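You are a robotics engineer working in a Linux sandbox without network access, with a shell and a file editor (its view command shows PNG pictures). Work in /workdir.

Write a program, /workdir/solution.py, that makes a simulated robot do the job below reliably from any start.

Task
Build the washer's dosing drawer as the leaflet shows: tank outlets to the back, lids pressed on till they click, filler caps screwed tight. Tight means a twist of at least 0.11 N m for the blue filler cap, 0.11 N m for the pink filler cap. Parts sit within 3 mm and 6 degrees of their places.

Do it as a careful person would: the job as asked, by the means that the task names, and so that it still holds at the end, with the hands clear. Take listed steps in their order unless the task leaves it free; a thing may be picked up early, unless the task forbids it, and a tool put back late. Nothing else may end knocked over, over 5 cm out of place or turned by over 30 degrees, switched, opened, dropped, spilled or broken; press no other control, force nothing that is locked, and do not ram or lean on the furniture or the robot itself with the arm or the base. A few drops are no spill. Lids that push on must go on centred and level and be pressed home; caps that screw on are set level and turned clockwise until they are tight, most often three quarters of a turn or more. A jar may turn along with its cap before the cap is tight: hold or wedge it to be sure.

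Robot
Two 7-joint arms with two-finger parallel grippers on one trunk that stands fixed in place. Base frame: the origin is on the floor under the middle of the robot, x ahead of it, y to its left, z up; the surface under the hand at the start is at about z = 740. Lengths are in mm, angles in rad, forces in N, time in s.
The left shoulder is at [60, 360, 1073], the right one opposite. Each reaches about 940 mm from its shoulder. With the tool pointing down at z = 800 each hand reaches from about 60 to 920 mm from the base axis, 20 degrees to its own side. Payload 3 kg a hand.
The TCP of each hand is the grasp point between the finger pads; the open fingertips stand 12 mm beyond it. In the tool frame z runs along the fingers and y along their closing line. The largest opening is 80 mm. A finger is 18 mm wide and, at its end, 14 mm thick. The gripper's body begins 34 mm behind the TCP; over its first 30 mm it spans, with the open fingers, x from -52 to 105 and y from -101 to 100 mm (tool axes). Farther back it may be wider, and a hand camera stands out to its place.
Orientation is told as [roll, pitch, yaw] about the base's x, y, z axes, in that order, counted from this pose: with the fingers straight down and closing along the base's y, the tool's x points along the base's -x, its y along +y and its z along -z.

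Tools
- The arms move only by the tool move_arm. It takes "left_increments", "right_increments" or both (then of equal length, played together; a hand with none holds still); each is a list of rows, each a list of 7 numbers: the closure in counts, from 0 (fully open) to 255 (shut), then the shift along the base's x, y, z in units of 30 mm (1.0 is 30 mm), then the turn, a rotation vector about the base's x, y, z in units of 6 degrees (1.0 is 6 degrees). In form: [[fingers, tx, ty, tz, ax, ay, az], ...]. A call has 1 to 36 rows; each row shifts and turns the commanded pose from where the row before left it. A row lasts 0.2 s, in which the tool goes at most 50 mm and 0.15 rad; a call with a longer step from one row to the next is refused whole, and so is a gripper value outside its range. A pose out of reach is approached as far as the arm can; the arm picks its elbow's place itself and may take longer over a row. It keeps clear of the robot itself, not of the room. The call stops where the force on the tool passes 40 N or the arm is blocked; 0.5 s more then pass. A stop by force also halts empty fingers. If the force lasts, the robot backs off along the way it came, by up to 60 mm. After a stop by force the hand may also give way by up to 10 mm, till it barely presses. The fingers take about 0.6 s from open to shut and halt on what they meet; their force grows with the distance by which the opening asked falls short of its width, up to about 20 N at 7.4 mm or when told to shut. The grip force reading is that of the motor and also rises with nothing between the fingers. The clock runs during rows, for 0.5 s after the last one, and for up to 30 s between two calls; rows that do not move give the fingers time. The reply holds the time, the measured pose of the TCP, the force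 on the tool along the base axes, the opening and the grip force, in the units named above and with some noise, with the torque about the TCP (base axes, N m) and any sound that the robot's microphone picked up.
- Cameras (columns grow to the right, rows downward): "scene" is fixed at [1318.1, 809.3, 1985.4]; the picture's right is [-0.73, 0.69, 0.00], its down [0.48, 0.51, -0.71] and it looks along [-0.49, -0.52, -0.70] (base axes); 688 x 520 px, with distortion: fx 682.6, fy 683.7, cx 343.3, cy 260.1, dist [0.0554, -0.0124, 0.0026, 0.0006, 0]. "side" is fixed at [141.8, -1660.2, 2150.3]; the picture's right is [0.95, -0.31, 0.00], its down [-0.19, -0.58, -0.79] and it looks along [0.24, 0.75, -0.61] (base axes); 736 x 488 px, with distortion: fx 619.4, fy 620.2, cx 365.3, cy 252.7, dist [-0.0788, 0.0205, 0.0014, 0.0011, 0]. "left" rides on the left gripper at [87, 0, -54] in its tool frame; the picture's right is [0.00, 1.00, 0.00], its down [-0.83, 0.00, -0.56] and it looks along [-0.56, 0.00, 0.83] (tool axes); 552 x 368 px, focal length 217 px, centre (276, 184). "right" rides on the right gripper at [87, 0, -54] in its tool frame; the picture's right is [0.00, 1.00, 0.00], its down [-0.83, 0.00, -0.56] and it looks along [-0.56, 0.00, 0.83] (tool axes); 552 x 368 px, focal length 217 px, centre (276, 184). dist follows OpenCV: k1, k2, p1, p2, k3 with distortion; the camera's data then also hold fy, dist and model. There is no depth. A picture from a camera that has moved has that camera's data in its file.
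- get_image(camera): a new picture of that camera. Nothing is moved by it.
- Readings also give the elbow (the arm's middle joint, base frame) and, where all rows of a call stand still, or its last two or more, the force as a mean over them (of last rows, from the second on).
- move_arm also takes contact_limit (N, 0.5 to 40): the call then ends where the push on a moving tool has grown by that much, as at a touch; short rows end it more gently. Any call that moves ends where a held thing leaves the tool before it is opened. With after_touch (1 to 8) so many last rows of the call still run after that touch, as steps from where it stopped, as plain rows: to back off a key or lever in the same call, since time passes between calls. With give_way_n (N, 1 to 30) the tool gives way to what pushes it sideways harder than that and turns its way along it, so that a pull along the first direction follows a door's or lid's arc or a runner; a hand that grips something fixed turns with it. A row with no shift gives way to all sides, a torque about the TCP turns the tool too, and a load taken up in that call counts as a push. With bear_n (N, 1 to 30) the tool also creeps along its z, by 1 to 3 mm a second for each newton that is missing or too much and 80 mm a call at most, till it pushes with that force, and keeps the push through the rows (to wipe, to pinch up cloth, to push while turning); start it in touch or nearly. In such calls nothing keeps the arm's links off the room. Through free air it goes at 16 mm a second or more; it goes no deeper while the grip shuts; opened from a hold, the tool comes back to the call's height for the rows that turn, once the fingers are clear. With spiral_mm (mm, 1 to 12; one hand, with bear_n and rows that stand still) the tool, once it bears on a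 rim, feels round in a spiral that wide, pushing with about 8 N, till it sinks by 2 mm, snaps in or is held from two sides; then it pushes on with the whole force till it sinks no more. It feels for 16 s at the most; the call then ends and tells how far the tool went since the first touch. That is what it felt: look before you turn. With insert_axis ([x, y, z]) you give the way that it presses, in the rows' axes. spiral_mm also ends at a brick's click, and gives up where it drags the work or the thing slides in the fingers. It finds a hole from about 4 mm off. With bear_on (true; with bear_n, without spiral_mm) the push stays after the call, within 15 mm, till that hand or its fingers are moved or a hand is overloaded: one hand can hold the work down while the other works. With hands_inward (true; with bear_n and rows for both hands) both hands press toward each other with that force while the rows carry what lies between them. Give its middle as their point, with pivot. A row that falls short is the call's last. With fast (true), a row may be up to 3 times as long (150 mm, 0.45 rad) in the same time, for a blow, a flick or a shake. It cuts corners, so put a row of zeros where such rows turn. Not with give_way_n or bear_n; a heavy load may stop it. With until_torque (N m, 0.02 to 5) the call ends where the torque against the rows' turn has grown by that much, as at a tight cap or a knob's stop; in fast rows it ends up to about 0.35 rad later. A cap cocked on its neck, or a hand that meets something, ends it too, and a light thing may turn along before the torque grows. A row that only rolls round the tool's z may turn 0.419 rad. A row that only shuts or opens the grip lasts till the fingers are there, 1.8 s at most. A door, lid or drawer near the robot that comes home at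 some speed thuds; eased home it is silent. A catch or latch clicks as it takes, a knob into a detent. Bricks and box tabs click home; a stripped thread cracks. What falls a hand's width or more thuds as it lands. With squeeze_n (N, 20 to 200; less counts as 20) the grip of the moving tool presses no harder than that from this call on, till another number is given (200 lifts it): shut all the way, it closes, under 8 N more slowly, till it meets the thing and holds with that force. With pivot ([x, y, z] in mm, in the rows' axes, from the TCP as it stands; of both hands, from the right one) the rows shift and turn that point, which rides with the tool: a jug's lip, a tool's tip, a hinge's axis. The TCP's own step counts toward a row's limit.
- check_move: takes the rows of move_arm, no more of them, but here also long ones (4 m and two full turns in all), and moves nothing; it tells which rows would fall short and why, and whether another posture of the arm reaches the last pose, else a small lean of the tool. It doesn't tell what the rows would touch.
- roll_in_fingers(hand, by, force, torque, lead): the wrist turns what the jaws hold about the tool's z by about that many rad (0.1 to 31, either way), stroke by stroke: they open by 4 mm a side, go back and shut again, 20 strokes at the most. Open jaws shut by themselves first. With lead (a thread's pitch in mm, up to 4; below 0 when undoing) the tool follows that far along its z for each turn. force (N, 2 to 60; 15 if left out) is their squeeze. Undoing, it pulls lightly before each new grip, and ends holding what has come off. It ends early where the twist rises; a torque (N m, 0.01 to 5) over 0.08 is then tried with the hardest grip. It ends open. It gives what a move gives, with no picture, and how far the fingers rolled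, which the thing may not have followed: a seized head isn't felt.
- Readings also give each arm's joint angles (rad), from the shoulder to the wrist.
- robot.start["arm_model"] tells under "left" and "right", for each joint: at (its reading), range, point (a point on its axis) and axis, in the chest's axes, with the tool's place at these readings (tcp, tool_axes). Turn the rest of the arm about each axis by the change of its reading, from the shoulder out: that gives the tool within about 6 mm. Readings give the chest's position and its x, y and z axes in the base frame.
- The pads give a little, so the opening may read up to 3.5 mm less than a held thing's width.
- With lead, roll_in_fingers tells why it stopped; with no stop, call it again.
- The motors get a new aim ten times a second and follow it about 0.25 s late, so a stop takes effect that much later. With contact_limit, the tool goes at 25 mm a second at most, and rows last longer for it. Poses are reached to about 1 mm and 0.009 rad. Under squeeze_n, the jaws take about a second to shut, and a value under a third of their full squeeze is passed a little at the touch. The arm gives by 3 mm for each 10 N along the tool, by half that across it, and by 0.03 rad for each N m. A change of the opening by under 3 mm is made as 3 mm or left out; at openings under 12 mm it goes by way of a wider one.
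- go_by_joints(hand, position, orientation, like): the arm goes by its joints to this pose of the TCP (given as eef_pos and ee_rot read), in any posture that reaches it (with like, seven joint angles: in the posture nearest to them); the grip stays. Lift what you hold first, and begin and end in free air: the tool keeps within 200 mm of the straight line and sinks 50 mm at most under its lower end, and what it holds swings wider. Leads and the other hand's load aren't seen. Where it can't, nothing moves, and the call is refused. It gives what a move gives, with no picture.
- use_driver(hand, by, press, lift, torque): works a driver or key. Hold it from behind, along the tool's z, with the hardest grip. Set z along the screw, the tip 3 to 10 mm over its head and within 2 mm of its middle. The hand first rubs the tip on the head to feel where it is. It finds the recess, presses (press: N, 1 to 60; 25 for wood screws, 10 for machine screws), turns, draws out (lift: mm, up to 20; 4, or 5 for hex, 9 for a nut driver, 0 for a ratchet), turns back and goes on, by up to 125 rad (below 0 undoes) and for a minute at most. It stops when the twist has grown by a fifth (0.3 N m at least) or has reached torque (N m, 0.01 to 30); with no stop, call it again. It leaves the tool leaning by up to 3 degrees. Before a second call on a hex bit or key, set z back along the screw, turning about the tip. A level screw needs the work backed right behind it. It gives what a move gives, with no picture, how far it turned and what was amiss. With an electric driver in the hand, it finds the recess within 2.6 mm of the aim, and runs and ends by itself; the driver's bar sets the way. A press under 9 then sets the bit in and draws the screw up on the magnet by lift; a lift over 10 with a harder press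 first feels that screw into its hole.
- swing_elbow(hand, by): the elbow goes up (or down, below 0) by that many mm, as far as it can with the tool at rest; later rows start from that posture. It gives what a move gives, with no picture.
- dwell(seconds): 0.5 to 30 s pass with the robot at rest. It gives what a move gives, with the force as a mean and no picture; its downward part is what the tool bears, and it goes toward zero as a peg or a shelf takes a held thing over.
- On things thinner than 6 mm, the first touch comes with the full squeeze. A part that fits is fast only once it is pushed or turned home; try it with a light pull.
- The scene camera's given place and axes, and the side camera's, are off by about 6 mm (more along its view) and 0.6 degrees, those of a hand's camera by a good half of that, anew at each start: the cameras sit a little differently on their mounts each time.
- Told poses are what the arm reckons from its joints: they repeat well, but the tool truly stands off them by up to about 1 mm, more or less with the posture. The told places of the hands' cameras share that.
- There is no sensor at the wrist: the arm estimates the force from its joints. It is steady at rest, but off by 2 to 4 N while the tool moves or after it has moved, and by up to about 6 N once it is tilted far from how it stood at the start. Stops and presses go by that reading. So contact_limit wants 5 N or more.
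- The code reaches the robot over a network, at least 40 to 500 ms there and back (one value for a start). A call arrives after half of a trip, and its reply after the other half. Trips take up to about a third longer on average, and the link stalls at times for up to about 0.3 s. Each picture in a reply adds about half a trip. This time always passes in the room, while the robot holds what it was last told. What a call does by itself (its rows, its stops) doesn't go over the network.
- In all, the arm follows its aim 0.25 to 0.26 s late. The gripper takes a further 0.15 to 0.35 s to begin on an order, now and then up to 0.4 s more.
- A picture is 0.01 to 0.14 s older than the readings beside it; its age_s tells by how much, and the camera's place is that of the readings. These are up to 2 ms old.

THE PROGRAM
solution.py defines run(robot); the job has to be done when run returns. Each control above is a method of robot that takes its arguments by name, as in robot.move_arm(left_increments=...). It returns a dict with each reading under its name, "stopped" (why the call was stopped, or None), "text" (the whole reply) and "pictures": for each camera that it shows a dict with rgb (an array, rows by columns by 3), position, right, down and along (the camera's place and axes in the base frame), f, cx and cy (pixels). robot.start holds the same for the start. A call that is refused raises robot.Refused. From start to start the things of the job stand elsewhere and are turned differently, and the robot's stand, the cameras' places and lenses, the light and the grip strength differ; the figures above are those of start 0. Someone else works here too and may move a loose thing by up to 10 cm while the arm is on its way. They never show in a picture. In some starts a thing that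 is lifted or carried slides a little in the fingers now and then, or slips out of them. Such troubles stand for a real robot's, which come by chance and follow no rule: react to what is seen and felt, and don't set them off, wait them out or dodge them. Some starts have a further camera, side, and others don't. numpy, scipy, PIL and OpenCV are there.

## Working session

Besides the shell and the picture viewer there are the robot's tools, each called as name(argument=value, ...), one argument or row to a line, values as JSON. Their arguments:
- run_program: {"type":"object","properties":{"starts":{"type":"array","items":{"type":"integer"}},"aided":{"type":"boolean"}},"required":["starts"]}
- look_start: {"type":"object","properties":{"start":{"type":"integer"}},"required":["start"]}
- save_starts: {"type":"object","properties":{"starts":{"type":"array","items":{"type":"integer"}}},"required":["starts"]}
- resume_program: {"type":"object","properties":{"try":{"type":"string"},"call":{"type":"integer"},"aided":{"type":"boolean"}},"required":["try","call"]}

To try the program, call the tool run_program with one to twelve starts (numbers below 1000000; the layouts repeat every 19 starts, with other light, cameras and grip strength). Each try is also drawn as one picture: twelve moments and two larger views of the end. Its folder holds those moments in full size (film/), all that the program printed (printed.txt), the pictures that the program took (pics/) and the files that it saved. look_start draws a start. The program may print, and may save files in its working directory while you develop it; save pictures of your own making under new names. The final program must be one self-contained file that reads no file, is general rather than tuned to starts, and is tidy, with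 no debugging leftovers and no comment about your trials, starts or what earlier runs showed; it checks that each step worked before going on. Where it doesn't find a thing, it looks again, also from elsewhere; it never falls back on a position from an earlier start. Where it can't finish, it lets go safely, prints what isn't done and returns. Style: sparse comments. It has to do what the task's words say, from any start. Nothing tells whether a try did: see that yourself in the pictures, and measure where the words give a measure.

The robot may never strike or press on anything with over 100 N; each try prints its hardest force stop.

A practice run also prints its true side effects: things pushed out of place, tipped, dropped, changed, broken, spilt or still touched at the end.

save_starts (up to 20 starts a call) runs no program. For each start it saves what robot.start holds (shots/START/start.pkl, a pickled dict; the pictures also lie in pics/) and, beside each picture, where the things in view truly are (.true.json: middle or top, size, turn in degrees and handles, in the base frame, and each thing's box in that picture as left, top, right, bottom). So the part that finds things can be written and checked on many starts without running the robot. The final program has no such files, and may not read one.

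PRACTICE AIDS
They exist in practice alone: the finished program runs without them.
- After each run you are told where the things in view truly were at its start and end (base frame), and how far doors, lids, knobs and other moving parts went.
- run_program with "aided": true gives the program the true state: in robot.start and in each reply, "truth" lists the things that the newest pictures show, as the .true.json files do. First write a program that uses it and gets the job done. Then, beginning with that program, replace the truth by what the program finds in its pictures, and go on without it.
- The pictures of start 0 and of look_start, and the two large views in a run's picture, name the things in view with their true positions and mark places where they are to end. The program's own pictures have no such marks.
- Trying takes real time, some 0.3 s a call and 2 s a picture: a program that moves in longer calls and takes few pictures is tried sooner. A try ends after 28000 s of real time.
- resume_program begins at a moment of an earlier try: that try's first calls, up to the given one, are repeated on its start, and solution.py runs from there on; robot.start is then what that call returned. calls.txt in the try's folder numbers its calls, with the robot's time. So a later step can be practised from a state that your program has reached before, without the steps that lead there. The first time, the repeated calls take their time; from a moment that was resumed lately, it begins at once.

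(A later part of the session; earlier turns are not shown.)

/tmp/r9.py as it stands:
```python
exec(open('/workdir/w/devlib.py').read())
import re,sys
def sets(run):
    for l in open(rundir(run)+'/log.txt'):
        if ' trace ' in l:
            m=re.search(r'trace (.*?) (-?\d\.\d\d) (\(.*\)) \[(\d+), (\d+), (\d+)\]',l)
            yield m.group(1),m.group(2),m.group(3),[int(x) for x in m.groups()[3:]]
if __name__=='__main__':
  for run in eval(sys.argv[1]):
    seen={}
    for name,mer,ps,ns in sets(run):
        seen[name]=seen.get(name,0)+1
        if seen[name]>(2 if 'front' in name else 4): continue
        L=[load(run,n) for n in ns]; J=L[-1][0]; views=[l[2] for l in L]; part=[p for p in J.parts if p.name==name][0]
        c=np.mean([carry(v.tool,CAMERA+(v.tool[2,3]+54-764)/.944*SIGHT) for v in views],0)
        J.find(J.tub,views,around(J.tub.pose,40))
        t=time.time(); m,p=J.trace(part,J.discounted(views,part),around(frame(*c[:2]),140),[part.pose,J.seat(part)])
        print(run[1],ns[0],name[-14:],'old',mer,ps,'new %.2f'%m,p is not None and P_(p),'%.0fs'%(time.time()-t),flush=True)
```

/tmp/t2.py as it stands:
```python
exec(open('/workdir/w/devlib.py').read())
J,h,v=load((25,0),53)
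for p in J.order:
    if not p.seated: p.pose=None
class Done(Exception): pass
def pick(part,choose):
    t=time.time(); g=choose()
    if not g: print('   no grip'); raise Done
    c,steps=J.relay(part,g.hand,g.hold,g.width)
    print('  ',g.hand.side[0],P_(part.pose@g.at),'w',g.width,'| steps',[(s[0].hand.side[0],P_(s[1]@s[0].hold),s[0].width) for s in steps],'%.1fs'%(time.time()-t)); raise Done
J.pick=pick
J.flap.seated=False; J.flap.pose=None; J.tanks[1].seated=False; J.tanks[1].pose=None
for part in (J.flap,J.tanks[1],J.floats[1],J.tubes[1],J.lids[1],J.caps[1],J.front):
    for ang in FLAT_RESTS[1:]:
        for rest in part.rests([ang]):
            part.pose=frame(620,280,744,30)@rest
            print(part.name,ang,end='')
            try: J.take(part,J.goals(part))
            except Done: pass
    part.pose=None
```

```bash
cd /workdir; export OMP_NUM_THREADS=1; sed -i 's/m,p=J.trace/_,m,p=J.trace/' /tmp/r9.py; sed -i "s/if seen\[name\]>(2 if 'front' in name else 4)/if seen[name]>(1 if 'front' in name else 4)/" /tmp/r9.py
(python3 /tmp/r9.py "[(36,25),(25,0)]" > /tmp/o0 2>&1 & (python3 /tmp/t2.py | cut -c1-60 | paste - - > /tmp/o2;  python3 /tmp/r9.py "[(25,1),(36,27)]" > /tmp/o1 2>&1); wait); cat /tmp/o2; cat /tmp/o0 /tmp/o1 | sed 's/ of the//' | cut -c1-130
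```

```text
gel flap (90, 0)   l (658.0 301.9 799.8 y-150.0 t0.0,-46.0) 	gel flap (0, 90)   l (626.5 268.7 757.5 y-60.0) w 59 | steps
pink tank (90, 0)   l (629.4 323.7 792.9 y-60.0 t-0.0,-15.0)	pink tank (0, 90)   l (646.9 233.3 847.3 y-60.0 t0.0,46.0) w
pink tank (-90, 0)   l (577.5 293.7 792.9 y-60.0 t0.0,-15.0)	pink tank (0, -90)   l (593.1 326.7 857.3 y-60.0 t-0.0,-46.0
pink tank (180, 0)   l (635.0 254.0 797.0 y-60.0) w 54 | ste	float of the pink tank (90, 0)   l (615.6 277.4 764.9 y30.0 
filter tube of the pink tank (90, 0)   l (630.4 286.0 757.5 	pink lid (90, 0)   no grip
pink lid (0, 90)   r (633.1 253.0 817.1 y126.4 t-16.7,-44.8)	pink lid (180, 0)   l (606.0 304.2 765.4 y-60.0) w 54 | step
pink filler cap (90, 0)   l (614.7 276.9 767.9 y30.0 t-0.0,-	pink filler cap (180, 0)   l (620.0 280.0 759.8 y-15.0) w 32
drawer front (90, 0)   l (649.4 297.0 926.7 y-60.0) w 68 | s	drawer front (0, 90)   l (637.0 250.6 769.7 y30.0) w 68 | st
drawer front (-90, 0)   l (562.1 246.6 850.0 y30.0 t0.0,-46.	drawer front (0, -90)   l (603.0 309.4 770.2 y30.0) w 68 | s
drawer front (180, 0)   no grip	
25 19 gel flap old 0.19 (634.7 -123.6 753.7 y-89.3 t-2.0,-2.1) new 0.00 False 14s
25 22 gel flap old 0.46 (634.9 -105.4 768.6 y89.8 t0.1,-46.1) new 0.46 (634.9 -105.4 768.6 y89.8 t0.1,-46.1) 15s
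25 25 gel flap old 0.50 (635.3 -104.1 767.8 y-89.9 t-0.2,46.7) new 0.50 (635.3 -104.1 767.8 y-89.9 t-0.3,46.7) 15s
25 28 gel flap old 0.49 (635.6 -105.4 767.3 y-89.7 t0.2,46.4) new 0.49 (635.6 -105.4 767.3 y-89.7 t0.2,46.4) 16s
25 66 pink tank old 0.59 (607.6 -228.4 785.8 y-121.5 t-7.9,95.4) new 0.56 (581.4 -282.0 779.1 y-111.6 t-7.8,-83.4) 68s
25 69 pink tank old 0.66 (609.0 -227.6 785.3 y-120.9 t-7.4,98.2) new 0.66 (609.0 -227.6 785.3 y-120.9 t-7.3,98.1) 10s
25 77 pink tank old 0.79 (645.5 171.9 804.1 y130.9 t46.1,173.3) new 0.75 (645.3 172.1 744.0 y101.1) 2s
25 80 pink tank old 0.87 (645.0 171.7 804.8 y46.0 t-83.0,159.3) new 0.76 (645.0 171.8 744.0 y101.0) 3s
0 19 gel flap old 0.82 (538.6 -36.2 765.8 y-84.4 t-14.8,-41.3) new 0.32 (558.5 -35.3 768.4 y-77.0 t5.9,-88.2) 17s
0 40  the blue tank old 0.62 (574.9 357.8 744.0 y168.5) new 0.62 (574.9 357.9 744.0 y18.9) 2s
0 53  the blue tank old 0.64 (539.1 255.8 751.5 y85.0 t-0.0,-87.6) new 0.58 (534.8 207.9 751.6 y-96.0 t0.0,-85.4) 6s
0 69  the pink tank old 0.73 (527.4 -103.9 804.6 y14.2 t0.0,-0.8) new 0.51 (527.4 -103.8 804.5 y52.6 t-0.0,-0.7) 11s
0 93 lue filler cap old 0.69 (607.0 252.2 744.0 y121.0) new 0.70 (607.0 252.3 744.0 y110.6) 2s
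0 105 ink filler cap old 0.68 (574.7 -155.6 740.0 y70.4) new 0.67 (574.6 -155.6 740.0 y64.5) 2s
1 19 gel flap old 0.69 (800.8 -176.9 744.0 y-84.3) new 0.59 (800.8 -176.9 744.0 y-84.3) 2s
1 40  the blue tank old 0.59 (675.3 332.6 758.4 y70.3 t-0.0,-1.5) new 0.50 (675.4 332.6 758.4 y48.8 t-0.0,-1.7) 9s
1 52  the blue tank old 0.56 (709.2 93.0 747.1 y65.1 t0.0,-1.1) new 0.21 (600.7 55.6 746.3 y172.6 t-0.0,-45.7) 12s
1 55  the blue tank old 0.51 (707.2 90.1 748.2 y-130.2 t-0.0,-3.3) new 0.24 (704.1 90.7 748.5 y-163.3 t-0.0,-6.3) 12s
1 59  the blue tank old 0.60 (707.4 88.1 747.5 y-105.3 t-0.0,-5.1) new 0.30 (759.2 80.6 745.5 y32.6 t-0.0,-19.7) 11s
1 62  the blue tank old 0.50 (711.1 91.7 748.0 y-19.4 t-0.0,-2.3) new 0.24 (707.0 90.0 748.3 y-132.3 t-0.0,-3.8) 11s
1 80 pink lid old 0.70 (699.2 -282.3 744.0 y-82.9) new 0.70 (699.2 -282.3 744.0 y-82.9) 5s
1 92 lue filler cap old 0.68 (697.1 169.5 740.0 y-62.1) new 0.68 (697.1 169.5 740.0 y-60.8) 2s
1 95 lue filler cap old 0.70 (696.9 170.2 754.0 y133.0 t-0.0,-177.9) new 0.70 (696.9 170.2 754.0 y133.1 t0.0,-177.6) 2s
1 104 lue filler cap old 0.66 (673.7 93.1 818.7 y-1.6 t-0.0,-0.5) new 0.55 (673.8 93.1 818.8 y-7.5 t0.0,-1.7) 10s
27 19 gel flap old 0.76 (809.5 -61.2 750.3 y-82.6 t1.5,-21.2) new 0.76 (809.5 -61.2 750.3 y-82.6 t1.5,-21.2) 2s
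27 22 gel flap old 0.77 (809.6 -61.5 750.4 y-82.7 t1.6,-21.4) new 0.77 (809.6 -61.5 750.4 y-82.7 t1.6,-21.4) 2s
27 35 pink tank old 0.75 (714.0 -46.5 740.0 y-88.6) new 0.75 (714.0 -46.5 740.0 y-88.6) 9s
27 38 pink tank old 0.78 (713.9 -46.6 740.0 y-88.6) new 0.78 (713.9 -46.6 740.0 y-88.6) 8s
27 51  the blue tank old 0.63 (659.7 389.8 746.2 y9.1 t-0.0,-88.7) new 0.62 (659.7 389.8 746.3 y9.0 t-0.0,-88.5) 5s
27 54  the blue tank old 0.64 (659.7 389.6 749.0 y8.9 t-0.0,-89.8) new 0.64 (612.3 382.2 749.0 y-171.1 t0.0,-89.9) 5s
27 62  the blue tank old 0.62 (681.3 -131.3 741.2 y126.7) new 0.62 (681.3 -131.3 741.2 y126.7) 1s
27 65  the blue tank old 0.47 (680.7 -132.0 744.0 y25.3) new 0.47 (680.6 -132.0 744.0 y-153.8) 13s
27 82 blue lid old 0.77 (782.8 390.3 744.0 y-73.3) new 0.78 (782.8 390.3 744.0 y-73.3) 4s
27 85 blue lid old 0.74 (782.5 390.4 744.0 y-73.4) new 0.74 (782.5 390.4 744.0 y-73.4) 4s
27 98 lue filler cap old 0.66 (718.5 208.4 740.0 y34.0) new 0.65 (718.5 208.4 740.0 y57.9) 2s
27 101 lue filler cap old 0.62 (718.0 208.2 740.0 y-84.1) new 0.62 (718.1 208.2 740.0 y-92.9) 2s
27 105 lue filler cap old 0.64 (718.0 202.1 740.0 y33.9) new 0.64 (718.0 202.1 740.0 y33.9) 1s
27 108 lue filler cap old 0.62 (717.5 202.0 740.0 y-78.1) new 0.62 (717.5 202.0 740.0 y-71.5) 1s
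27 117 ink filler cap old 0.70 (768.3 -137.4 744.0 y-41.8) new 0.70 (768.3 -137.4 744.0 y-42.2) 2s
27 120 ink filler cap old 0.64 (767.9 -137.4 744.0 y-26.2) new 0.66 (767.9 -137.4 744.0 y-57.9) 2s
27 129 drawer front old 0.51 (879.0 393.5 760.7 y-74.1 t-89.0,-0.2) new 0.51 (879.0 393.5 760.7 y-74.1 t-89.0,-0.2) 84s
```

```bash
cd /workdir; ls; ls w w/src; wc -l w/src/*; cat w/build.sh; cat w/drop_hook.py; cat /tmp/cfg.py
```

```text
pics
runs
shots
solution.py
start0
w
w:
a.png
b.png
build.sh
devlib.py
dl.sh
drop_hook.py
explib.py
geo.py
geofit.pkl
geofit.py
hooks.py
mont.py
scenes.png
show.txt
sm.sh
src
src_v22
src_v25
sub.py
vis0.py

w/src:
a_model.py
b_vision.py
c_hand.py
d_parts.py
e_job.py
  257 w/src/a_model.py
  326 w/src/b_vision.py
  134 w/src/c_hand.py
  219 w/src/d_parts.py
  600 w/src/e_job.py
 1536 total
#!/bin/bash
cd /workdir
python3 - "$@" <<'PY'
import glob,sys
s='\n\n'.join(open(f).read() for f in sorted(glob.glob('/workdir/w/src/[a-z]_*.py')))
if 'final' not in sys.argv:
    s+=open('/workdir/w/hooks.py').read()
    for a in sys.argv[1:]: s+='\n'+open(a).read()
compile(s,'solution.py','exec'); open('/workdir/solution.py','w').write(s); print(len(s.splitlines()),'lines')
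PY
# ======== drop test hook ========
import zlib as _z
_DROP={'left':None}
_pick0=Job.pick
def _pick1(J,part,choose):
    h=_pick0(J,part,choose)
    rng=np.random.default_rng(_z.crc32((part.name+str(J.hands[0].robot.start['left_eef_pos'])+str(DROP_SEED)).encode()))
    if part is not J.tub and not getattr(part,'_dropped',0) and any(w in part.name for w in DROP_PARTS) and rng.random()<DROP_P:
        part._dropped=1; h._drop=rng.uniform(.15,.95)
    return h
Job.pick=_pick1
_play0=Hand.play
def _play1(h,rows,**k):
    if h.load and getattr(h,'_drop',None) and len(rows)>4 and not k:
        n=max(1,int(h._drop*len(rows))); h._drop=None; part=h.load
        _play0(h,rows[:n]); c=h.closure; h.load=None
        _log('  DROP',part.name,_P(h.pose@inv(h.hold)))
        h.jaws(h.opening+8); h.wait(2); h.load=part; h.closure=c; h.wait(1)
        return True
    return _play0(h,rows,**k)
Hand.play=_play1
_search0=Job.search
def _search1(J,part):
    part._n=getattr(part,'_n',0)+1
    if part._n>DROP_TRIES and part.parent and part not in J.tanks:
        _log('!! SKIP',part.name); part._skip=1; return
    return _search0(J,part)
Job.search=_search1
_mount0=Job.mount
def _mount1(J,part):
    if getattr(part,'_skip',0) or (part.parent and getattr(part.parent,'_skip',0)): part._skip=1; return
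    return _mount0(J,part)
Job.mount=_mount1
_sits0=Job.sits
Job.sits=lambda J,p,v: True if getattr(p,'_skip',0) else _sits0(J,p,v)
DROP_SEED=2; DROP_P=0.3; DROP_TRIES=4; DROP_PARTS=('flap','tank','lid','cap','front')
```

```bash
cd /workdir; cat w/src/e_job.py
```

```text
# ---------------------------------------------------------------- the job

MEETING = (600, 0, 950)
THREAD, PITCH = 3 * np.pi, 3
Grip = namedtuple('Grip', 'hand at hold width opening')


class Job(Bench):
    def __init__(self, robot):
        super().__init__()
        self.setbacks = (Trouble, robot.Refused)
        self.hands = [Hand(robot, 'left'), Hand(robot, 'right')]
        self.dice = np.random.default_rng(0)

    def other(self, hand):
        return self.hands[hand is self.hands[0]]

    def nearest(self, point):
        return min(self.hands, key=lambda hand: norm(hand.shoulder - point))

    # ------------------------------------------------------------ getting about

    def park(self, hand):
        self.travel(hand, frame(520, 400 * hand.sign, 1000))

    @staticmethod
    def parked(hand, pose):
        return hand.sign * pose[1, 3] > 380 and pose[2, 3] > 990

    def travel(self, hand, target):
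        """Up, over all that stands on the table, and down to the target."""
        other = self.other(hand)
        if not self.parked(other, other.goal) and not self.parked(hand, target):
            self.park(other)
        top = max([TABLE + 76] + [shape.top(pose) for shape, pose in self.things(hand.load)])
        ends = []
        for pose in (hand.goal, target):
            pieces = hand_shapes(pose, 80) + ([(hand.load.shape, pose @ inv(hand.hold))] if hand.load else [])
            ends.append(backed(pose, max(0, top + 12 - min(shape.bottom(at) for shape, at in pieces))))
        if close(at_height(hand.goal, 0), at_height(target, 0), 12, 8):
            ends = [at_height(pose, max(hand.goal[2, 3], target[2, 3])) for pose in (hand.goal, target)]
        hand.go(*ends, target, stride=28 if hand.load else 45)

    def look_at(self, hand, point, distance, yaw):
        self.travel(hand, hand.aimed(np.array(point, float), CAMERA + distance * SIGHT, yaw))
        return hand.look()

    def look_around(self, point, distance):
        """Three views of the point from different sides, by the nearer hand."""
        hand = self.nearest(point)
        return [self.look_at(hand, point, distance, yaw * hand.sign) for yaw in (70, -25, -120)]

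    # ------------------------------------------------------------ finding things

    def survey(self, hand):
        """The hand looks over its side, learns how its camera sits and finds the things there."""
        tank = self.tanks[hand.sign < 0]
        half = (*WORKSPACE[:2], *sorted((-60 * hand.sign, WORKSPACE[3] * hand.sign)))
        hand.mount, hand.clarity, tank.pose = np.eye(4), 0.8, None
        hand.jaws(80)
        for x, y, distance in ((640, 280, 330), (700, 200, 280), (600, 200, 280), (720, 340, 280)):
            views = [self.look_at(hand, (x, y * hand.sign, TRAY), distance, 0)]
            if self.find(tank, views, half, 4):
                break
        else:
            raise Trouble(f'the {tank.name} was not found')
        centre = tank.pose[:3, 3] + (20, 50 * hand.sign, 0)
        views += [self.look_at(hand, centre, 290, yaw * hand.sign) for yaw in (70, -70)]
        tank.pose = calibrate(hand, views, tank.shape, tank.pose, 4)
        views += [self.look_at(hand, tank.pose[:3, 3] + (0, 0, 40), 190, yaw * hand.sign) for yaw in (-110, -20, 70)]
        tank.pose = calibrate(hand, views, tank.shape, tank.pose, 1.5)
        hand.clarity = np.clip(hand.clarity * edge_match(tank.shape, tank.pose, views, []) / 0.75, 0.65, 1)
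        singly = [fit(tank.shape, tank.pose, [view], 2 * ON_TABLE) for view in views]
        if sum(close(pose, tank.pose, 2, 1.5) and likeness(tank.shape, pose, [view], []) > 0.4
               for pose, view in zip(singly, views)) < 5:
            raise Trouble(f'the pictures of the {tank.name} do not agree')
        for part in sorted(self.order, key=lambda part: -part.shape.radius):
            if part.sign == hand.sign:
                self.find(part, views, half)
        self.find_tray(tank, views[:4])
        if self.flap.sign == hand.sign and self.flap.pose is not None:
            self.fixtures[HOLDER] = self.flap.pose
        return self.look_at(hand, tank.pose[:3, 3] + (30, -200 * hand.sign, 0), 290, 0)

    def discounted(self, views, part):
        for view in views:
            view.layers.clear()
            view.discount(self.things(*self.members(part)))
        return views

    def search(self, part):
        """Looks for the part however it lies, first where it was last, then over the whole bench."""
        trays = [tray[:2, 3] for tray in self.trays.values()]
        middle = np.mean(trays, axis=0)
        last = part.pose[:2, 3] if part.pose is not None else self.trays[part.sign][:2, 3] if part.sign else middle
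        places = [middle + (x, y) for x in (-90, 80) for y in range(-400, 401, 200)]
        for x, y in [last] + sorted(places, key=lambda place: norm(place - last)):
            views = self.look_around((x, y, TRAY + 20), 260)
            for other in [self.tub] + [p for p in self.order if not p.seated]:
                if other is not part and other.pose is not None and norm(other.pose[:2, 3] - (x, y)) < 170:
                    self.find(other, views, around(other.pose, 40))
            if part.parent and self.sits(part, views):
                part.pose = self.seat(part)
                return
            hints = [pose for pose in (part.pose, part.parent and self.seat(part)) if pose is not None]
            _, merit, pose = self.trace(part, self.discounted(views, part), around(frame(x, y), 140), hints)
            if merit > 0.27:
                views = self.look_around(part.shape.middle(pose), 180 + part.shape.radius / 2)
                _, merit, pose = self.trace(part, self.discounted(views, part), around(pose, 30), [pose])
                if merit > self.least_merit(part):
                    part.pose = pose
                    return
        raise Trouble(f'the {part.name} was not found')

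    def find_tub(self, views):
        if not self.find(self.tub, views, around(self.tub.pose, 115), 2):
            self.tub.done = False
            raise Trouble('the tub is not where it was')

    # ------------------------------------------------------------ taking hold

    def goals(self, part):
        """The poses that count as the part's place."""
        return [self.seat(part) @ frame(yaw=yaw) for yaw in (ANY_WAY, [0], [0, 180])[part.shape.turns]]

    def handles(self, part):
        """The part's grips; a tub with tanks in it is taken by these."""
        held = [p for p in self.lids if p.seated] or [p for p in self.tanks if p.seated]
        if part is self.tub and held:
            return [(p.in_tub @ grip, width) for p in held for grip, width in p.grips]
        return part.grips

    @staticmethod
    def leaned(grips, leans):
        """The grips turned about their closing lines, as (cost, hold, width)."""
        for (grip, width), lean in itertools.product(grips, leans):
            hold = grip @ frame(z=9 * np.sin(np.radians(abs(lean))) - 12, pitch=lean) @ frame(z=12)
            yield abs(lean) / 4 + norm(grip[:2, 3]) / 12 + abs(grip[2, 3] - grips[0][0][2, 3]) / 3, hold, width

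    @staticmethod
    def tipped(part, hold, tip):
        """The part's pose once the closing jaws have tipped it over its bottom edge."""
        if not tip:
            return part.pose
        base = frame(*part.pose[:3, 3], heading(part.pose @ hold))
        points = carry(inv(base) @ part.pose, part.shape.points)
        edge = (points[points[:, 2] < 2, 1] * np.sign(tip)).min() * np.sign(tip)
        return base @ frame(y=edge, roll=tip) @ frame(y=-edge) @ inv(base) @ part.pose

    def choose_grip(self, part, holds, penalty):
        """The grip with the best room and reach, or None; penalty(hand, hold, width) rates what comes after."""
        others = self.things(*self.members(part))
        options = []
        for tip in (0, 7, -7, 11, -11, 15, -15, 20, -20)[:9 if tilt(part.pose) < 1 else 1]:
            if options and tip > 0:
                break
            for hand, (cost, hold, width) in itertools.product(self.hands, holds):
                pose = self.tipped(part, hold, tip) @ hold
                need = width + 2 * hold[2, 3] * np.sin(np.radians(abs(tip)))
                if tilt(pose) < 56 and need < 73 and hand.reaches(pose) and hand.reaches(backed(pose, 60)):
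                    cost += tilt(pose) / 10 + max(0, hand.stretch(pose) - 685) / 8 + abs(hand.yaw(pose) + 20 * hand.sign) / 90
                    cost += max(0, -hand.sign * pose[1, 3]) / 60
                    cost += sum(6 * (close(old, pose, 15, 25) or close(old @ frame(yaw=180), pose, 15, 25)) for old in part.blocked)
                    options.append((cost, hand, pose, hold, width, need))
        best, least = None, 60
        for cost, hand, pose, hold, width, need in sorted(options, key=lambda option: option[0]):
            if cost > least:
                break
            cost += penalty(hand, hold, width)
            for spare in (14, 7):
                if cost + (14 - spare) / 5 < least:
                    gap = min(room(pose, need + spare, others), gap_between(PALM, pose, self.whole(part), part.pose) + 4)
                    sunk = max(self.floor(pose) - shape.bottom(pose) for shape, _ in hand_shapes(pose, need + spare))
                    total = cost + (14 - spare) / 5 + max(0, 7 - gap) + 4 * max(0, 1 - gap) + 5 * max(0, sunk)
                    if total < least:
                        best, least = Grip(hand, inv(part.pose) @ pose, hold, width, min(80, need + spare)), total
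        return best

    def drag(self, part):
        """Draws a part that offers no grip a little way along under the fingertips."""
        middle = part.shape.middle(part.pose)
        hand = self.nearest(middle)
        aim = (self.trays[hand.sign] if part.parent else self.tub_spot())[:2, 3] + self.dice.uniform((-70, -50), (-10, 50))
        way = frame(*(aim - middle[:2]) * 60 / norm(aim - middle[:2]))
        others = self.things(*self.members(part))
        poses = [hand.aimed(middle, np.array([0, 0, -12]), yaw * hand.sign) for yaw in range(-120, 60, 30)]
        pose = max(poses, key=lambda pose: room(pose, 0, others))
        hand.jaws(0)
        self.travel(hand, at_height(pose, part.shape.top(part.pose) + 35))
        hand.feel(pose, 7, 3)
        hand.feel(way @ raised(hand.goal, -2), 15, 4)
        part.pose = way @ part.pose

    def pick(self, part, choose):
        """Lines a hand up over the part by sight and takes it; choose() gives the grip."""
        for _ in range(6):
            grip, before = choose(), part.pose
            if not grip:
                self.drag(part)
                raise Trouble(f'the {part.name} could not be gripped where it was')
            hand, others = grip.hand, self.things(*self.members(part))
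            hover = backed(before @ grip.at, 50)
            if part.shape.slender and tilt(before) < 30:
                hover = min((hover @ frame(0, aside, 30) for aside in (-35, 35)), key=hand.stretch)
            while room(hover, 80, others) < 6:
                hover = backed(hover, 8)
            hand.jaws(80)
            self.travel(hand, hover)
            if not self.find(part, [hand.look()], around(before, 115), 1.5):
                raise Trouble(f'the {part.name} is not where it was')
            if close(before, part.pose, 4, 4):
                break
        else:
            raise Trouble(f'the {part.name} does not keep still')
        target = part.pose @ grip.at
        hand.jaws(grip.opening)
        hand.go(backed(target, 32))
        if not hand.feel(target, 8, 5) and not close(hand.pose, target, 3, 5):
            hand.feel(target, 8, 3)
        if not close(hand.pose, target, 3, 5):
            part.blocked.append(target)
            raise Trouble(f'the hand met something beside the {part.name}')
        self.grasp(part, grip, target)
        return hand

    def grasp(self, part, grip, target):
        hand = grip.hand
        hand.jaws(0)
        if not max(1.5, grip.width - 4) < hand.opening < grip.width + 2.5:
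            part.blocked.append(target)
            raise Trouble(f'the {part.name} is not properly between the fingers')
        hand.load, hand.width = part, hand.opening
        hand.hold = hand.seen_hold = grip.hold @ twist(untwist(inv(target) @ hand.pose) * (1, 0, 1, 0, 1, 0))
        if part is not self.tub:
            hand.seen_hold = self.in_hand(hand, [hand.look()], 1.2, 1.2)[1]

    def take(self, part, goals):
        """Picks the part up so that it can be set down upright, best at one of the goals."""
        holds = self.leaned(self.handles(part), (0, -7, 7, -14, 14, -22, 22, -33, 33, -44, 44))
        holds = [(cost, hold, width) for cost, hold, width in holds if PALM.bottom(hold) > 2]

        def choose():
            return self.choose_grip(part, holds, lambda hand, hold, _: 12 * all(not hand.reaches(g @ hold) for g in goals))

        if (tilt(part.pose) > 70 and part in self.tubes) or (tilt(part.pose) > 30 and not choose()):
            return self.take_up_fallen(part)
        return self.pick(part, choose)

    def take_up_fallen(self, part):
        """One hand takes the fallen part, and it goes from hand to hand till one has it in the right way."""
        spares = [(flip @ grip, width) for flip in part.flips for grip, width in part.spare_grips]
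        holds = list(self.leaned(spares, (0, -15, 15, -30, 30)))
        hand = self.pick(part, lambda: self.choose_grip(part, holds, lambda *grip: self.relay(part, *grip)[0]))
        flip = part.low_end(hand.hold)
        hand.hold, hand.seen_hold = flip @ hand.hold, flip @ hand.seen_hold
        _, steps = self.relay(part, hand, hand.hold, hand.width)
        if not steps:
            raise Trouble(f'the {part.name} needs another grip')
        self.travel(hand, at_height(hand.goal, MEETING[2]))
        for grip, meeting in steps:
            hand = self.hand_over(hand, grip, meeting)
        hand.go(frame(*hand.goal[:3, 3], hand.yaw(hand.goal)))
        return hand

    def relay(self, part, giver, hold, width, twice=True):
        """(Cost, handovers) that lead from this hold to a proper grip."""
        hold = part.low_end(hold) @ hold
        for cost, *step in self.handovers(part, giver, hold, width, part.grips):
            return cost, [step]
        for cost, grip, meeting in itertools.islice(self.handovers(part, giver, hold, width, part.spare_grips), 3 * twice):
            more, steps = self.relay(part, grip.hand, grip.hold, grip.width, False)
            if steps:
                return cost + more + 8, [(grip, meeting)] + steps
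        return 30, []

    def handovers(self, part, giver, hold, giver_width, grips):
        """Yields (cost, the other hand's grip, the part's pose as they meet); the long front stays upright."""
        taker, pieces = self.other(giver), hand_shapes(hold, giver_width)
        for cost, grip, width in sorted(self.leaned(grips, (0, -15, 15, -30, 30, -45, 45)), key=lambda option: option[0]):
< truncated lines 280-284 >
...             [giving[:, 2], taking[:, 2], giving[:, 0], (0, 0, 1)], [hold[:3, 2], grip[:3, 2], hold[:3, 0], (0, 0, 1)],
                [1, 1, 0.01, 100 * (part is self.front)])[0].as_matrix()
            opening = min(80, width + 14)
            if (half > 25 and giver.reaches(meeting @ hold) and taker.reaches(meeting @ grip)
                    and room(grip, opening, pieces) > 4 and gap_between(PALM, grip, part.shape, np.eye(4)) > 3):
                yield cost / 2, Grip(taker, grip, grip, width, opening), meeting

    def hand_over(self, giver, grip, meeting):
        part, taker = giver.load, grip.hand
        giver.go(meeting @ giver.hold, stride=28)
        self.follow_slide(giver, [giver.look()])
        taker.jaws(grip.opening)
        over = giver.pose @ inv(giver.hold) @ grip.hold
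        taker.go(over @ frame(z=130), over @ frame(z=45))
        pose = fit(part.shape, giver.pose @ inv(giver.hold), [taker.look()], (1.5, 1.5, 1.5, 1, 1, 1),
                   hand_shapes(giver.pose, giver.opening)[:1])
        target = pose @ grip.hold
        taker.go(target @ frame(z=34))
        if not taker.feel(target, 8, 4) and not close(taker.pose, target, 3, 5):
            raise Trouble(f'the hands met beside the {part.name}')
        self.grasp(part, grip, target)
        giver.load = None
        giver.jaws(giver.opening + 12)
        giver.go(giver.goal @ frame(z=40), giver.goal @ frame(z=110), stride=20)
        self.park(giver)
        return taker

    def in_hand(self, hand, views, aside, down):
        """(Edge match, hold) as the pictures show it, if the part may have slid so far."""
        part, others = hand.load, self.things(hand.load)
        slack = slack_along(inv(hand.hold), (aside, 0.5, down, 0.5, 1.2 * aside, 0.7))
        pose = fit(part.shape, hand.pose @ inv(hand.seen_hold), views, slack, others)
        return edge_match(part.shape, pose, views, others), inv(pose) @ hand.pose

    def follow_slide(self, hand, views):
        """Renews the hold if the part has clearly slid; straight down is the likeliest way."""
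        merits, holds = zip(*(self.in_hand(hand, views, *play) for play in ((0.25, 0.25), (0.25, 4), (2.5, 2.5), (5, 5))))
        best = np.argmax(np.subtract(merits, (0, 0.12, 0.22, 0.22)))
        if best:
            hand.hold = hand.hold @ inv(hand.seen_hold) @ holds[best]
            hand.seen_hold = holds[best]

    # ------------------------------------------------------------ letting go

    @staticmethod
    def let_go(hand, spare=9):
        hand.load = None
        hand.jaws(hand.opening + spare)
        hand.go(backed(hand.goal, 35))

    def put_down(self, hand):
        """Sets the held part on a free spot of a tray."""
        part, others = hand.load, self.things(hand.load)
        spot = at_height(part.pose, TABLE)
        if part is not self.tub:
            rest = np.eye(4) if tilt(hand.hold) < 50 else inv(hand.hold)
            rest = frame(*-rest[:2, 3], TRAY - TABLE - part.shape.bottom(rest)) @ rest
            steps = range(-90, 91, 30)
            spots = [tray @ frame(x, y, 0, yaw) @ rest for tray in self.trays.values()
                     for x, y, yaw in itertools.product(steps, steps, range(0, 360, 90))]

            def merit(spot):
                if not hand.reaches(spot @ hand.hold):
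                    return -np.inf
                gap = min(gap_between(part.shape, spot, *other) for other in others)
                return min(gap, room(spot @ hand.hold, hand.opening + 10, others), 16) - norm(spot[:2, 3] - (600, 0)) / 50

            spot = max(spots, key=merit)
            self.travel(hand, raised(spot @ hand.hold, 90))
        for _ in range(2):
            hand.feel(raised(spot @ hand.hold, -6), 8, 3)
        self.let_go(hand)
        part.pose = spot

    def regroup(self):
        """Leaves both hands empty and clear of everything."""
        for hand in sorted(self.hands, key=lambda hand: hand.load is not None):
            hand.goal = hand.pose
            if hand.load:
                self.put_down(hand)
            elif not self.parked(hand, hand.pose):
                hand.jaws(max(hand.opening + 6 * (hand.closure > 250), 80 * (1 - hand.closure / 255)))
                hand.move(hand.goal @ frame(z=45), stride=15)
            self.park(hand)
            hand.jaws(80)

    def give_up(self):
        with contextlib.suppress(*self.setbacks):
            self.regroup()
        for hand in self.hands:
            with contextlib.suppress(*self.setbacks):
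                if hand.load:
                    hand.feel(at_height(hand.goal, TABLE), 8, 4)
                    self.let_go(hand)
        print('Not done:', ', '.join(part.name for part in self.parts if not part.done) or 'the last check')

    # ------------------------------------------------------------ the steps

    def tub_spot(self):
        """Between the trays, front towards the robot, and near enough for both hands."""
        x, y = np.mean([tray[:2, 3] for tray in self.trays.values()], axis=0)
        for nearer in range(50, 110, 5):
            spot = frame(x - nearer, y, TABLE, -90)
            if all(hand.stretch(spot @ frame(-61 * hand.sign, 36, 60)) < 675 for hand in self.hands):
                break
        return spot

    def set_tub(self, tub):
        spot = self.tub_spot()
        if not close(tub.pose, spot, 25, 12) or tilt(tub.pose) > 1:
            hand = self.take(tub, [spot])
            lift = 14 if norm(hand.hold[:2, 3]) < 40 else 0.5
            over = frame(*spot[:3, 3], heading(tub.pose)) @ hand.hold
            hand.go(raised(hand.goal, lift), raised(over, lift), stride=15)
            end = spot @ hand.hold
            if hand.reaches(end):
                turn = hand.yaw(end) - hand.yaw(over)
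                shares = np.linspace(1, 0, int(abs(turn) / 7.5) + 2)
                hand.go(*[raised(spot @ frame(yaw=-turn * share) @ hand.hold, lift) for share in shares])
            hand.feel(raised(hand.goal, -lift), 8, 2)
            self.let_go(hand, 14)
            tub.pose = frame(*tub.pose[:2, 3], TABLE, heading(tub.pose))
            self.find_tub([self.look_at(hand, tub.pose[:3, 3] + (0, 0, 20), 210, heading(hand.goal))])
            if not close(tub.pose, spot, 25, 12):
                raise Trouble('the tub does not yet stand between the trays')

    def sight(self, hand, part):
        """From one picture, renews the hold on the part and gives the pose of its place."""
        views = [hand.look()]
        self.find_tub(views)
        others = self.things(part.parent)
        base = fit(part.parent.shape, part.parent.pose, views, ON_TABLE, others)
        self.follow_slide(hand, views)
        return base @ part.seat

    def place(self, hand, part):
        """Carries the held part over its place, lines it up by sight and lowers it in."""
        others = self.things(part)
        drop = max(0, 50.5 - hand.hold[2, 3]) if part in self.floats + self.tubes else 0
        way = part.entry - drop
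        ends = [end for end in (raised(goal, drop) @ hand.hold for goal in self.goals(part)) if hand.reaches(end)]
        if not ends:
            self.tub.done = close(self.tub.pose, self.tub_spot(), 25, 12)
            raise Trouble(f'the place of the {part.name} is out of reach')
        end = max(ends, key=lambda end: min(room(end, hand.opening + 6, others), 3) - abs(hand.yaw(end) + 30 * hand.sign) / 200)
        if room(end, hand.opening, others) < -3:
            raise Trouble(f'the {part.name} needs another grip')
        seat = self.seat(part)
        spin = inv(seat) @ end @ inv(hand.hold)
        for probe in (0, 2, -2, 0, 4, -4):
            for _ in range(4):
                self.travel(hand, raised(seat @ spin @ hand.hold, way + 10))
                seat = self.sight(hand, part)
                if close(hand.goal, raised(seat @ spin @ hand.hold, way + 10), 2.5, 2):
                    break
            end = seat @ spin @ hand.hold
            end[:2, 3] += probe * frame(yaw=heading(end))[:2, 0]
            hand.go(raised(end, way + 6))
            hand.go(raised(end, way + 3))
            for force in (8, 12):
                hand.feel(raised(end, 0 if drop else -6), force, 3)
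                if hand.pose[2, 3] - end[2, 3] < (4 if drop else max(7, 0.4 * way)):
                    return
            hand.go(at_height(hand.goal, end[2, 3] + way + 10))
        raise Trouble(f'the {part.name} does not go in')

    def press(self, hand, lid):
        """Presses the lid home with a fingertip on either side of its neck."""
        tops = [self.seat(lid) @ frame(z=25.6, yaw=yaw) for yaw in (90, -90)]
        top = min(tops, key=lambda top: abs(hand.yaw(top) - hand.yaw(hand.goal)))
        hand.jaws(30)
        self.travel(hand, raised(top, 12))
        for force in (22, 32):
            hand.feel(raised(top, -16), force, 2)
            hand.go(raised(top, 12))
            lid.fast = lid.fast or 'snap' in hand.heard
            if lid.fast:
                break
        lid.misfit = not lid.fast

    def steady(self, hand, lid):
        """Sets closed fingertips on the lid, leaning well away, so that the drawer cannot turn."""
        outward = np.sign(lid.in_tub[0, 3])
        poses = [self.seat(lid) @ frame(17 * outward, y, 28.6, 90 + 90 * outward, pitch) for pitch in (-48, -40) for y in (-45, 45)]
        others = self.things(*self.members(self.tub))
        pose = max(poses, key=lambda pose: min(room(pose, 0, others), 10) + 100 * hand.reaches(pose))
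        hand.jaws(0)
        hand.go(at_height(hand.goal, 1000), pose @ frame(z=100), raised(pose, 10))
        if hand.feel(raised(pose, -8), 6, 2):
            raise Trouble(f'the fingers did not meet the {lid.name}')
        hand.move(raised(hand.goal, -10))

    def screw(self, hand, cap):
        """Turns the cap clockwise till it is tight, while the other hand steadies the drawer."""
        helper = self.other(hand)
        target = frame(*cap.pose[:2, 3], self.seat(cap)[2, 3] + 20.5, hand.free_yaw(cap.pose) + 45)
        hand.jaws(44)
        self.travel(hand, raised(target, 30))
        self.steady(helper, self.lids[cap is self.caps[0]])
        hand.go(raised(target, 15))
        hand.feel(target, 8, 3)
        for torque in (0.2, 0.2, 0.17):
            rolled = hand.roll(by=max(3, THREAD + 2 - cap.turned), force=20, torque=torque, lead=PITCH)
            cap.turned += rolled
            tight = 'torque' in (hand.stopped or '') and (cap.turned > THREAD - 0.6 or rolled < 1)
            if tight:
                break
        cocked = tight and cap.turned < 4
        if cocked:
            hand.roll(by=-cap.turned - 3, force=20, lead=-PITCH)
            cap.turned = 0.0
        hand.jaws(44)
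        hand.go(raised(hand.goal, 35))
        helper.goal = helper.pose
        helper.go(raised(helper.goal, 15), raised(helper.goal, 15) @ frame(z=100))
        self.park(helper)
        cap.fast = tight and not cocked
        if not cap.fast:
            raise Trouble(f'the {cap.name} is not tight')

    def check(self, hand, part):
        """Looks, if need be from more sides, whether the part really sits in its place."""
        top = carry(self.seat(part), np.array([0, 0, part.shape.height]))
        for yaw in (hand.yaw(hand.goal), -80 * hand.sign, 40 * hand.sign):
            views = [self.look_at(hand, top, 150 + part.shape.radius / 2, yaw)]
            if self.find(self.tub, views, around(self.tub.pose, 115), 2) and self.sits(part, views):
                return
        part.seated = part.done = False
        raise Trouble(f'the {part.name} does not sit in its place')

    def mount(self, part):
        """Puts the part in, unless it lies there already, and makes it fast."""
        seat = self.seat(part)
        step = untwist(inv(seat) @ part.most_like(part.pose, seat))
        there = norm(step[:2]) < 2.5 and abs(step[2]) < 3 and norm(step[3:]) < 4 and not part.misfit
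        on_neck = part in self.caps and norm(step[:2]) < 3 and abs(step[2]) < 7 and norm(step[3:]) < 8
        if there and (part.fast or part not in self.lids + self.caps):
            part.seated = True
            return
        hand = near_hand = self.hands[part.sign < 0]
        hand.heard = ''
        if not there and not on_neck:
            part.fast = part.misfit = False
            part.turned = 0.0
            hand = self.take(part, self.goals(part))
            hand.heard = ''
            self.place(hand, part)
            self.let_go(hand, 5 if part in self.floats + self.tubes else 9)
        if part in self.caps:
            hand = near_hand
            self.screw(hand, part)
        part.seated = True
        if part in self.lids:
            self.press(hand, part)
        self.check(hand, part)

    def inspect(self):
        """A last look at all that shows of the finished drawer."""
        hand = self.hands[0]
        views = [self.look_at(hand, carry(self.tub.pose, np.array([0, -20, 60])), 230, 0)]
        self.find_tub(views)
        for part in (self.flap, *self.lids, *self.caps, self.front):
            if not self.sits(part, views):
                self.check(hand, part)
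        for hand in self.hands:
            self.park(hand)

    def get_bearings(self):
        middle = []
        for hand in self.hands:
            for _ in range(4):
                try:
                    middle.append(self.survey(hand))
                    break
                except self.setbacks as setback:
                    print(f'Setback: {setback}.')
                    self.regroup()
            else:
                raise Trouble(f'the {hand.side} side of the bench could not be made out')
        self.find(self.tub, middle, (*WORKSPACE[:2], -300, 300))

    def build(self):
        """Takes the steps in order; after a setback, frees the hands and looks for the part anew."""
        self.get_bearings()
        setbacks, shaken = Counter(), False
        while True:
            part = next((part for part in self.parts if not part.done), None)
            try:
                if shaken:
                    self.regroup()
                if not part:
                    return self.inspect()
                if shaken or part.pose is None:
                    self.search(part)
                if part is self.tub:
                    self.set_tub(part)
                else:
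                    self.mount(part)
                part.done, shaken = True, False
            except self.setbacks as setback:
                print(f'Setback: {setback}.')
                if part and part.parent:
                    part.seated = False
                shaken = True
                setbacks[part] += 1
                if setbacks[part] > 6:
                    raise Trouble('too many setbacks') from setback


def run(robot):
    job = Job(robot)
    try:
        job.build()
        print('The drawer is built.')
    except job.setbacks as setback:
        print(f'Stopping: {setback}.')
        job.give_up()
```

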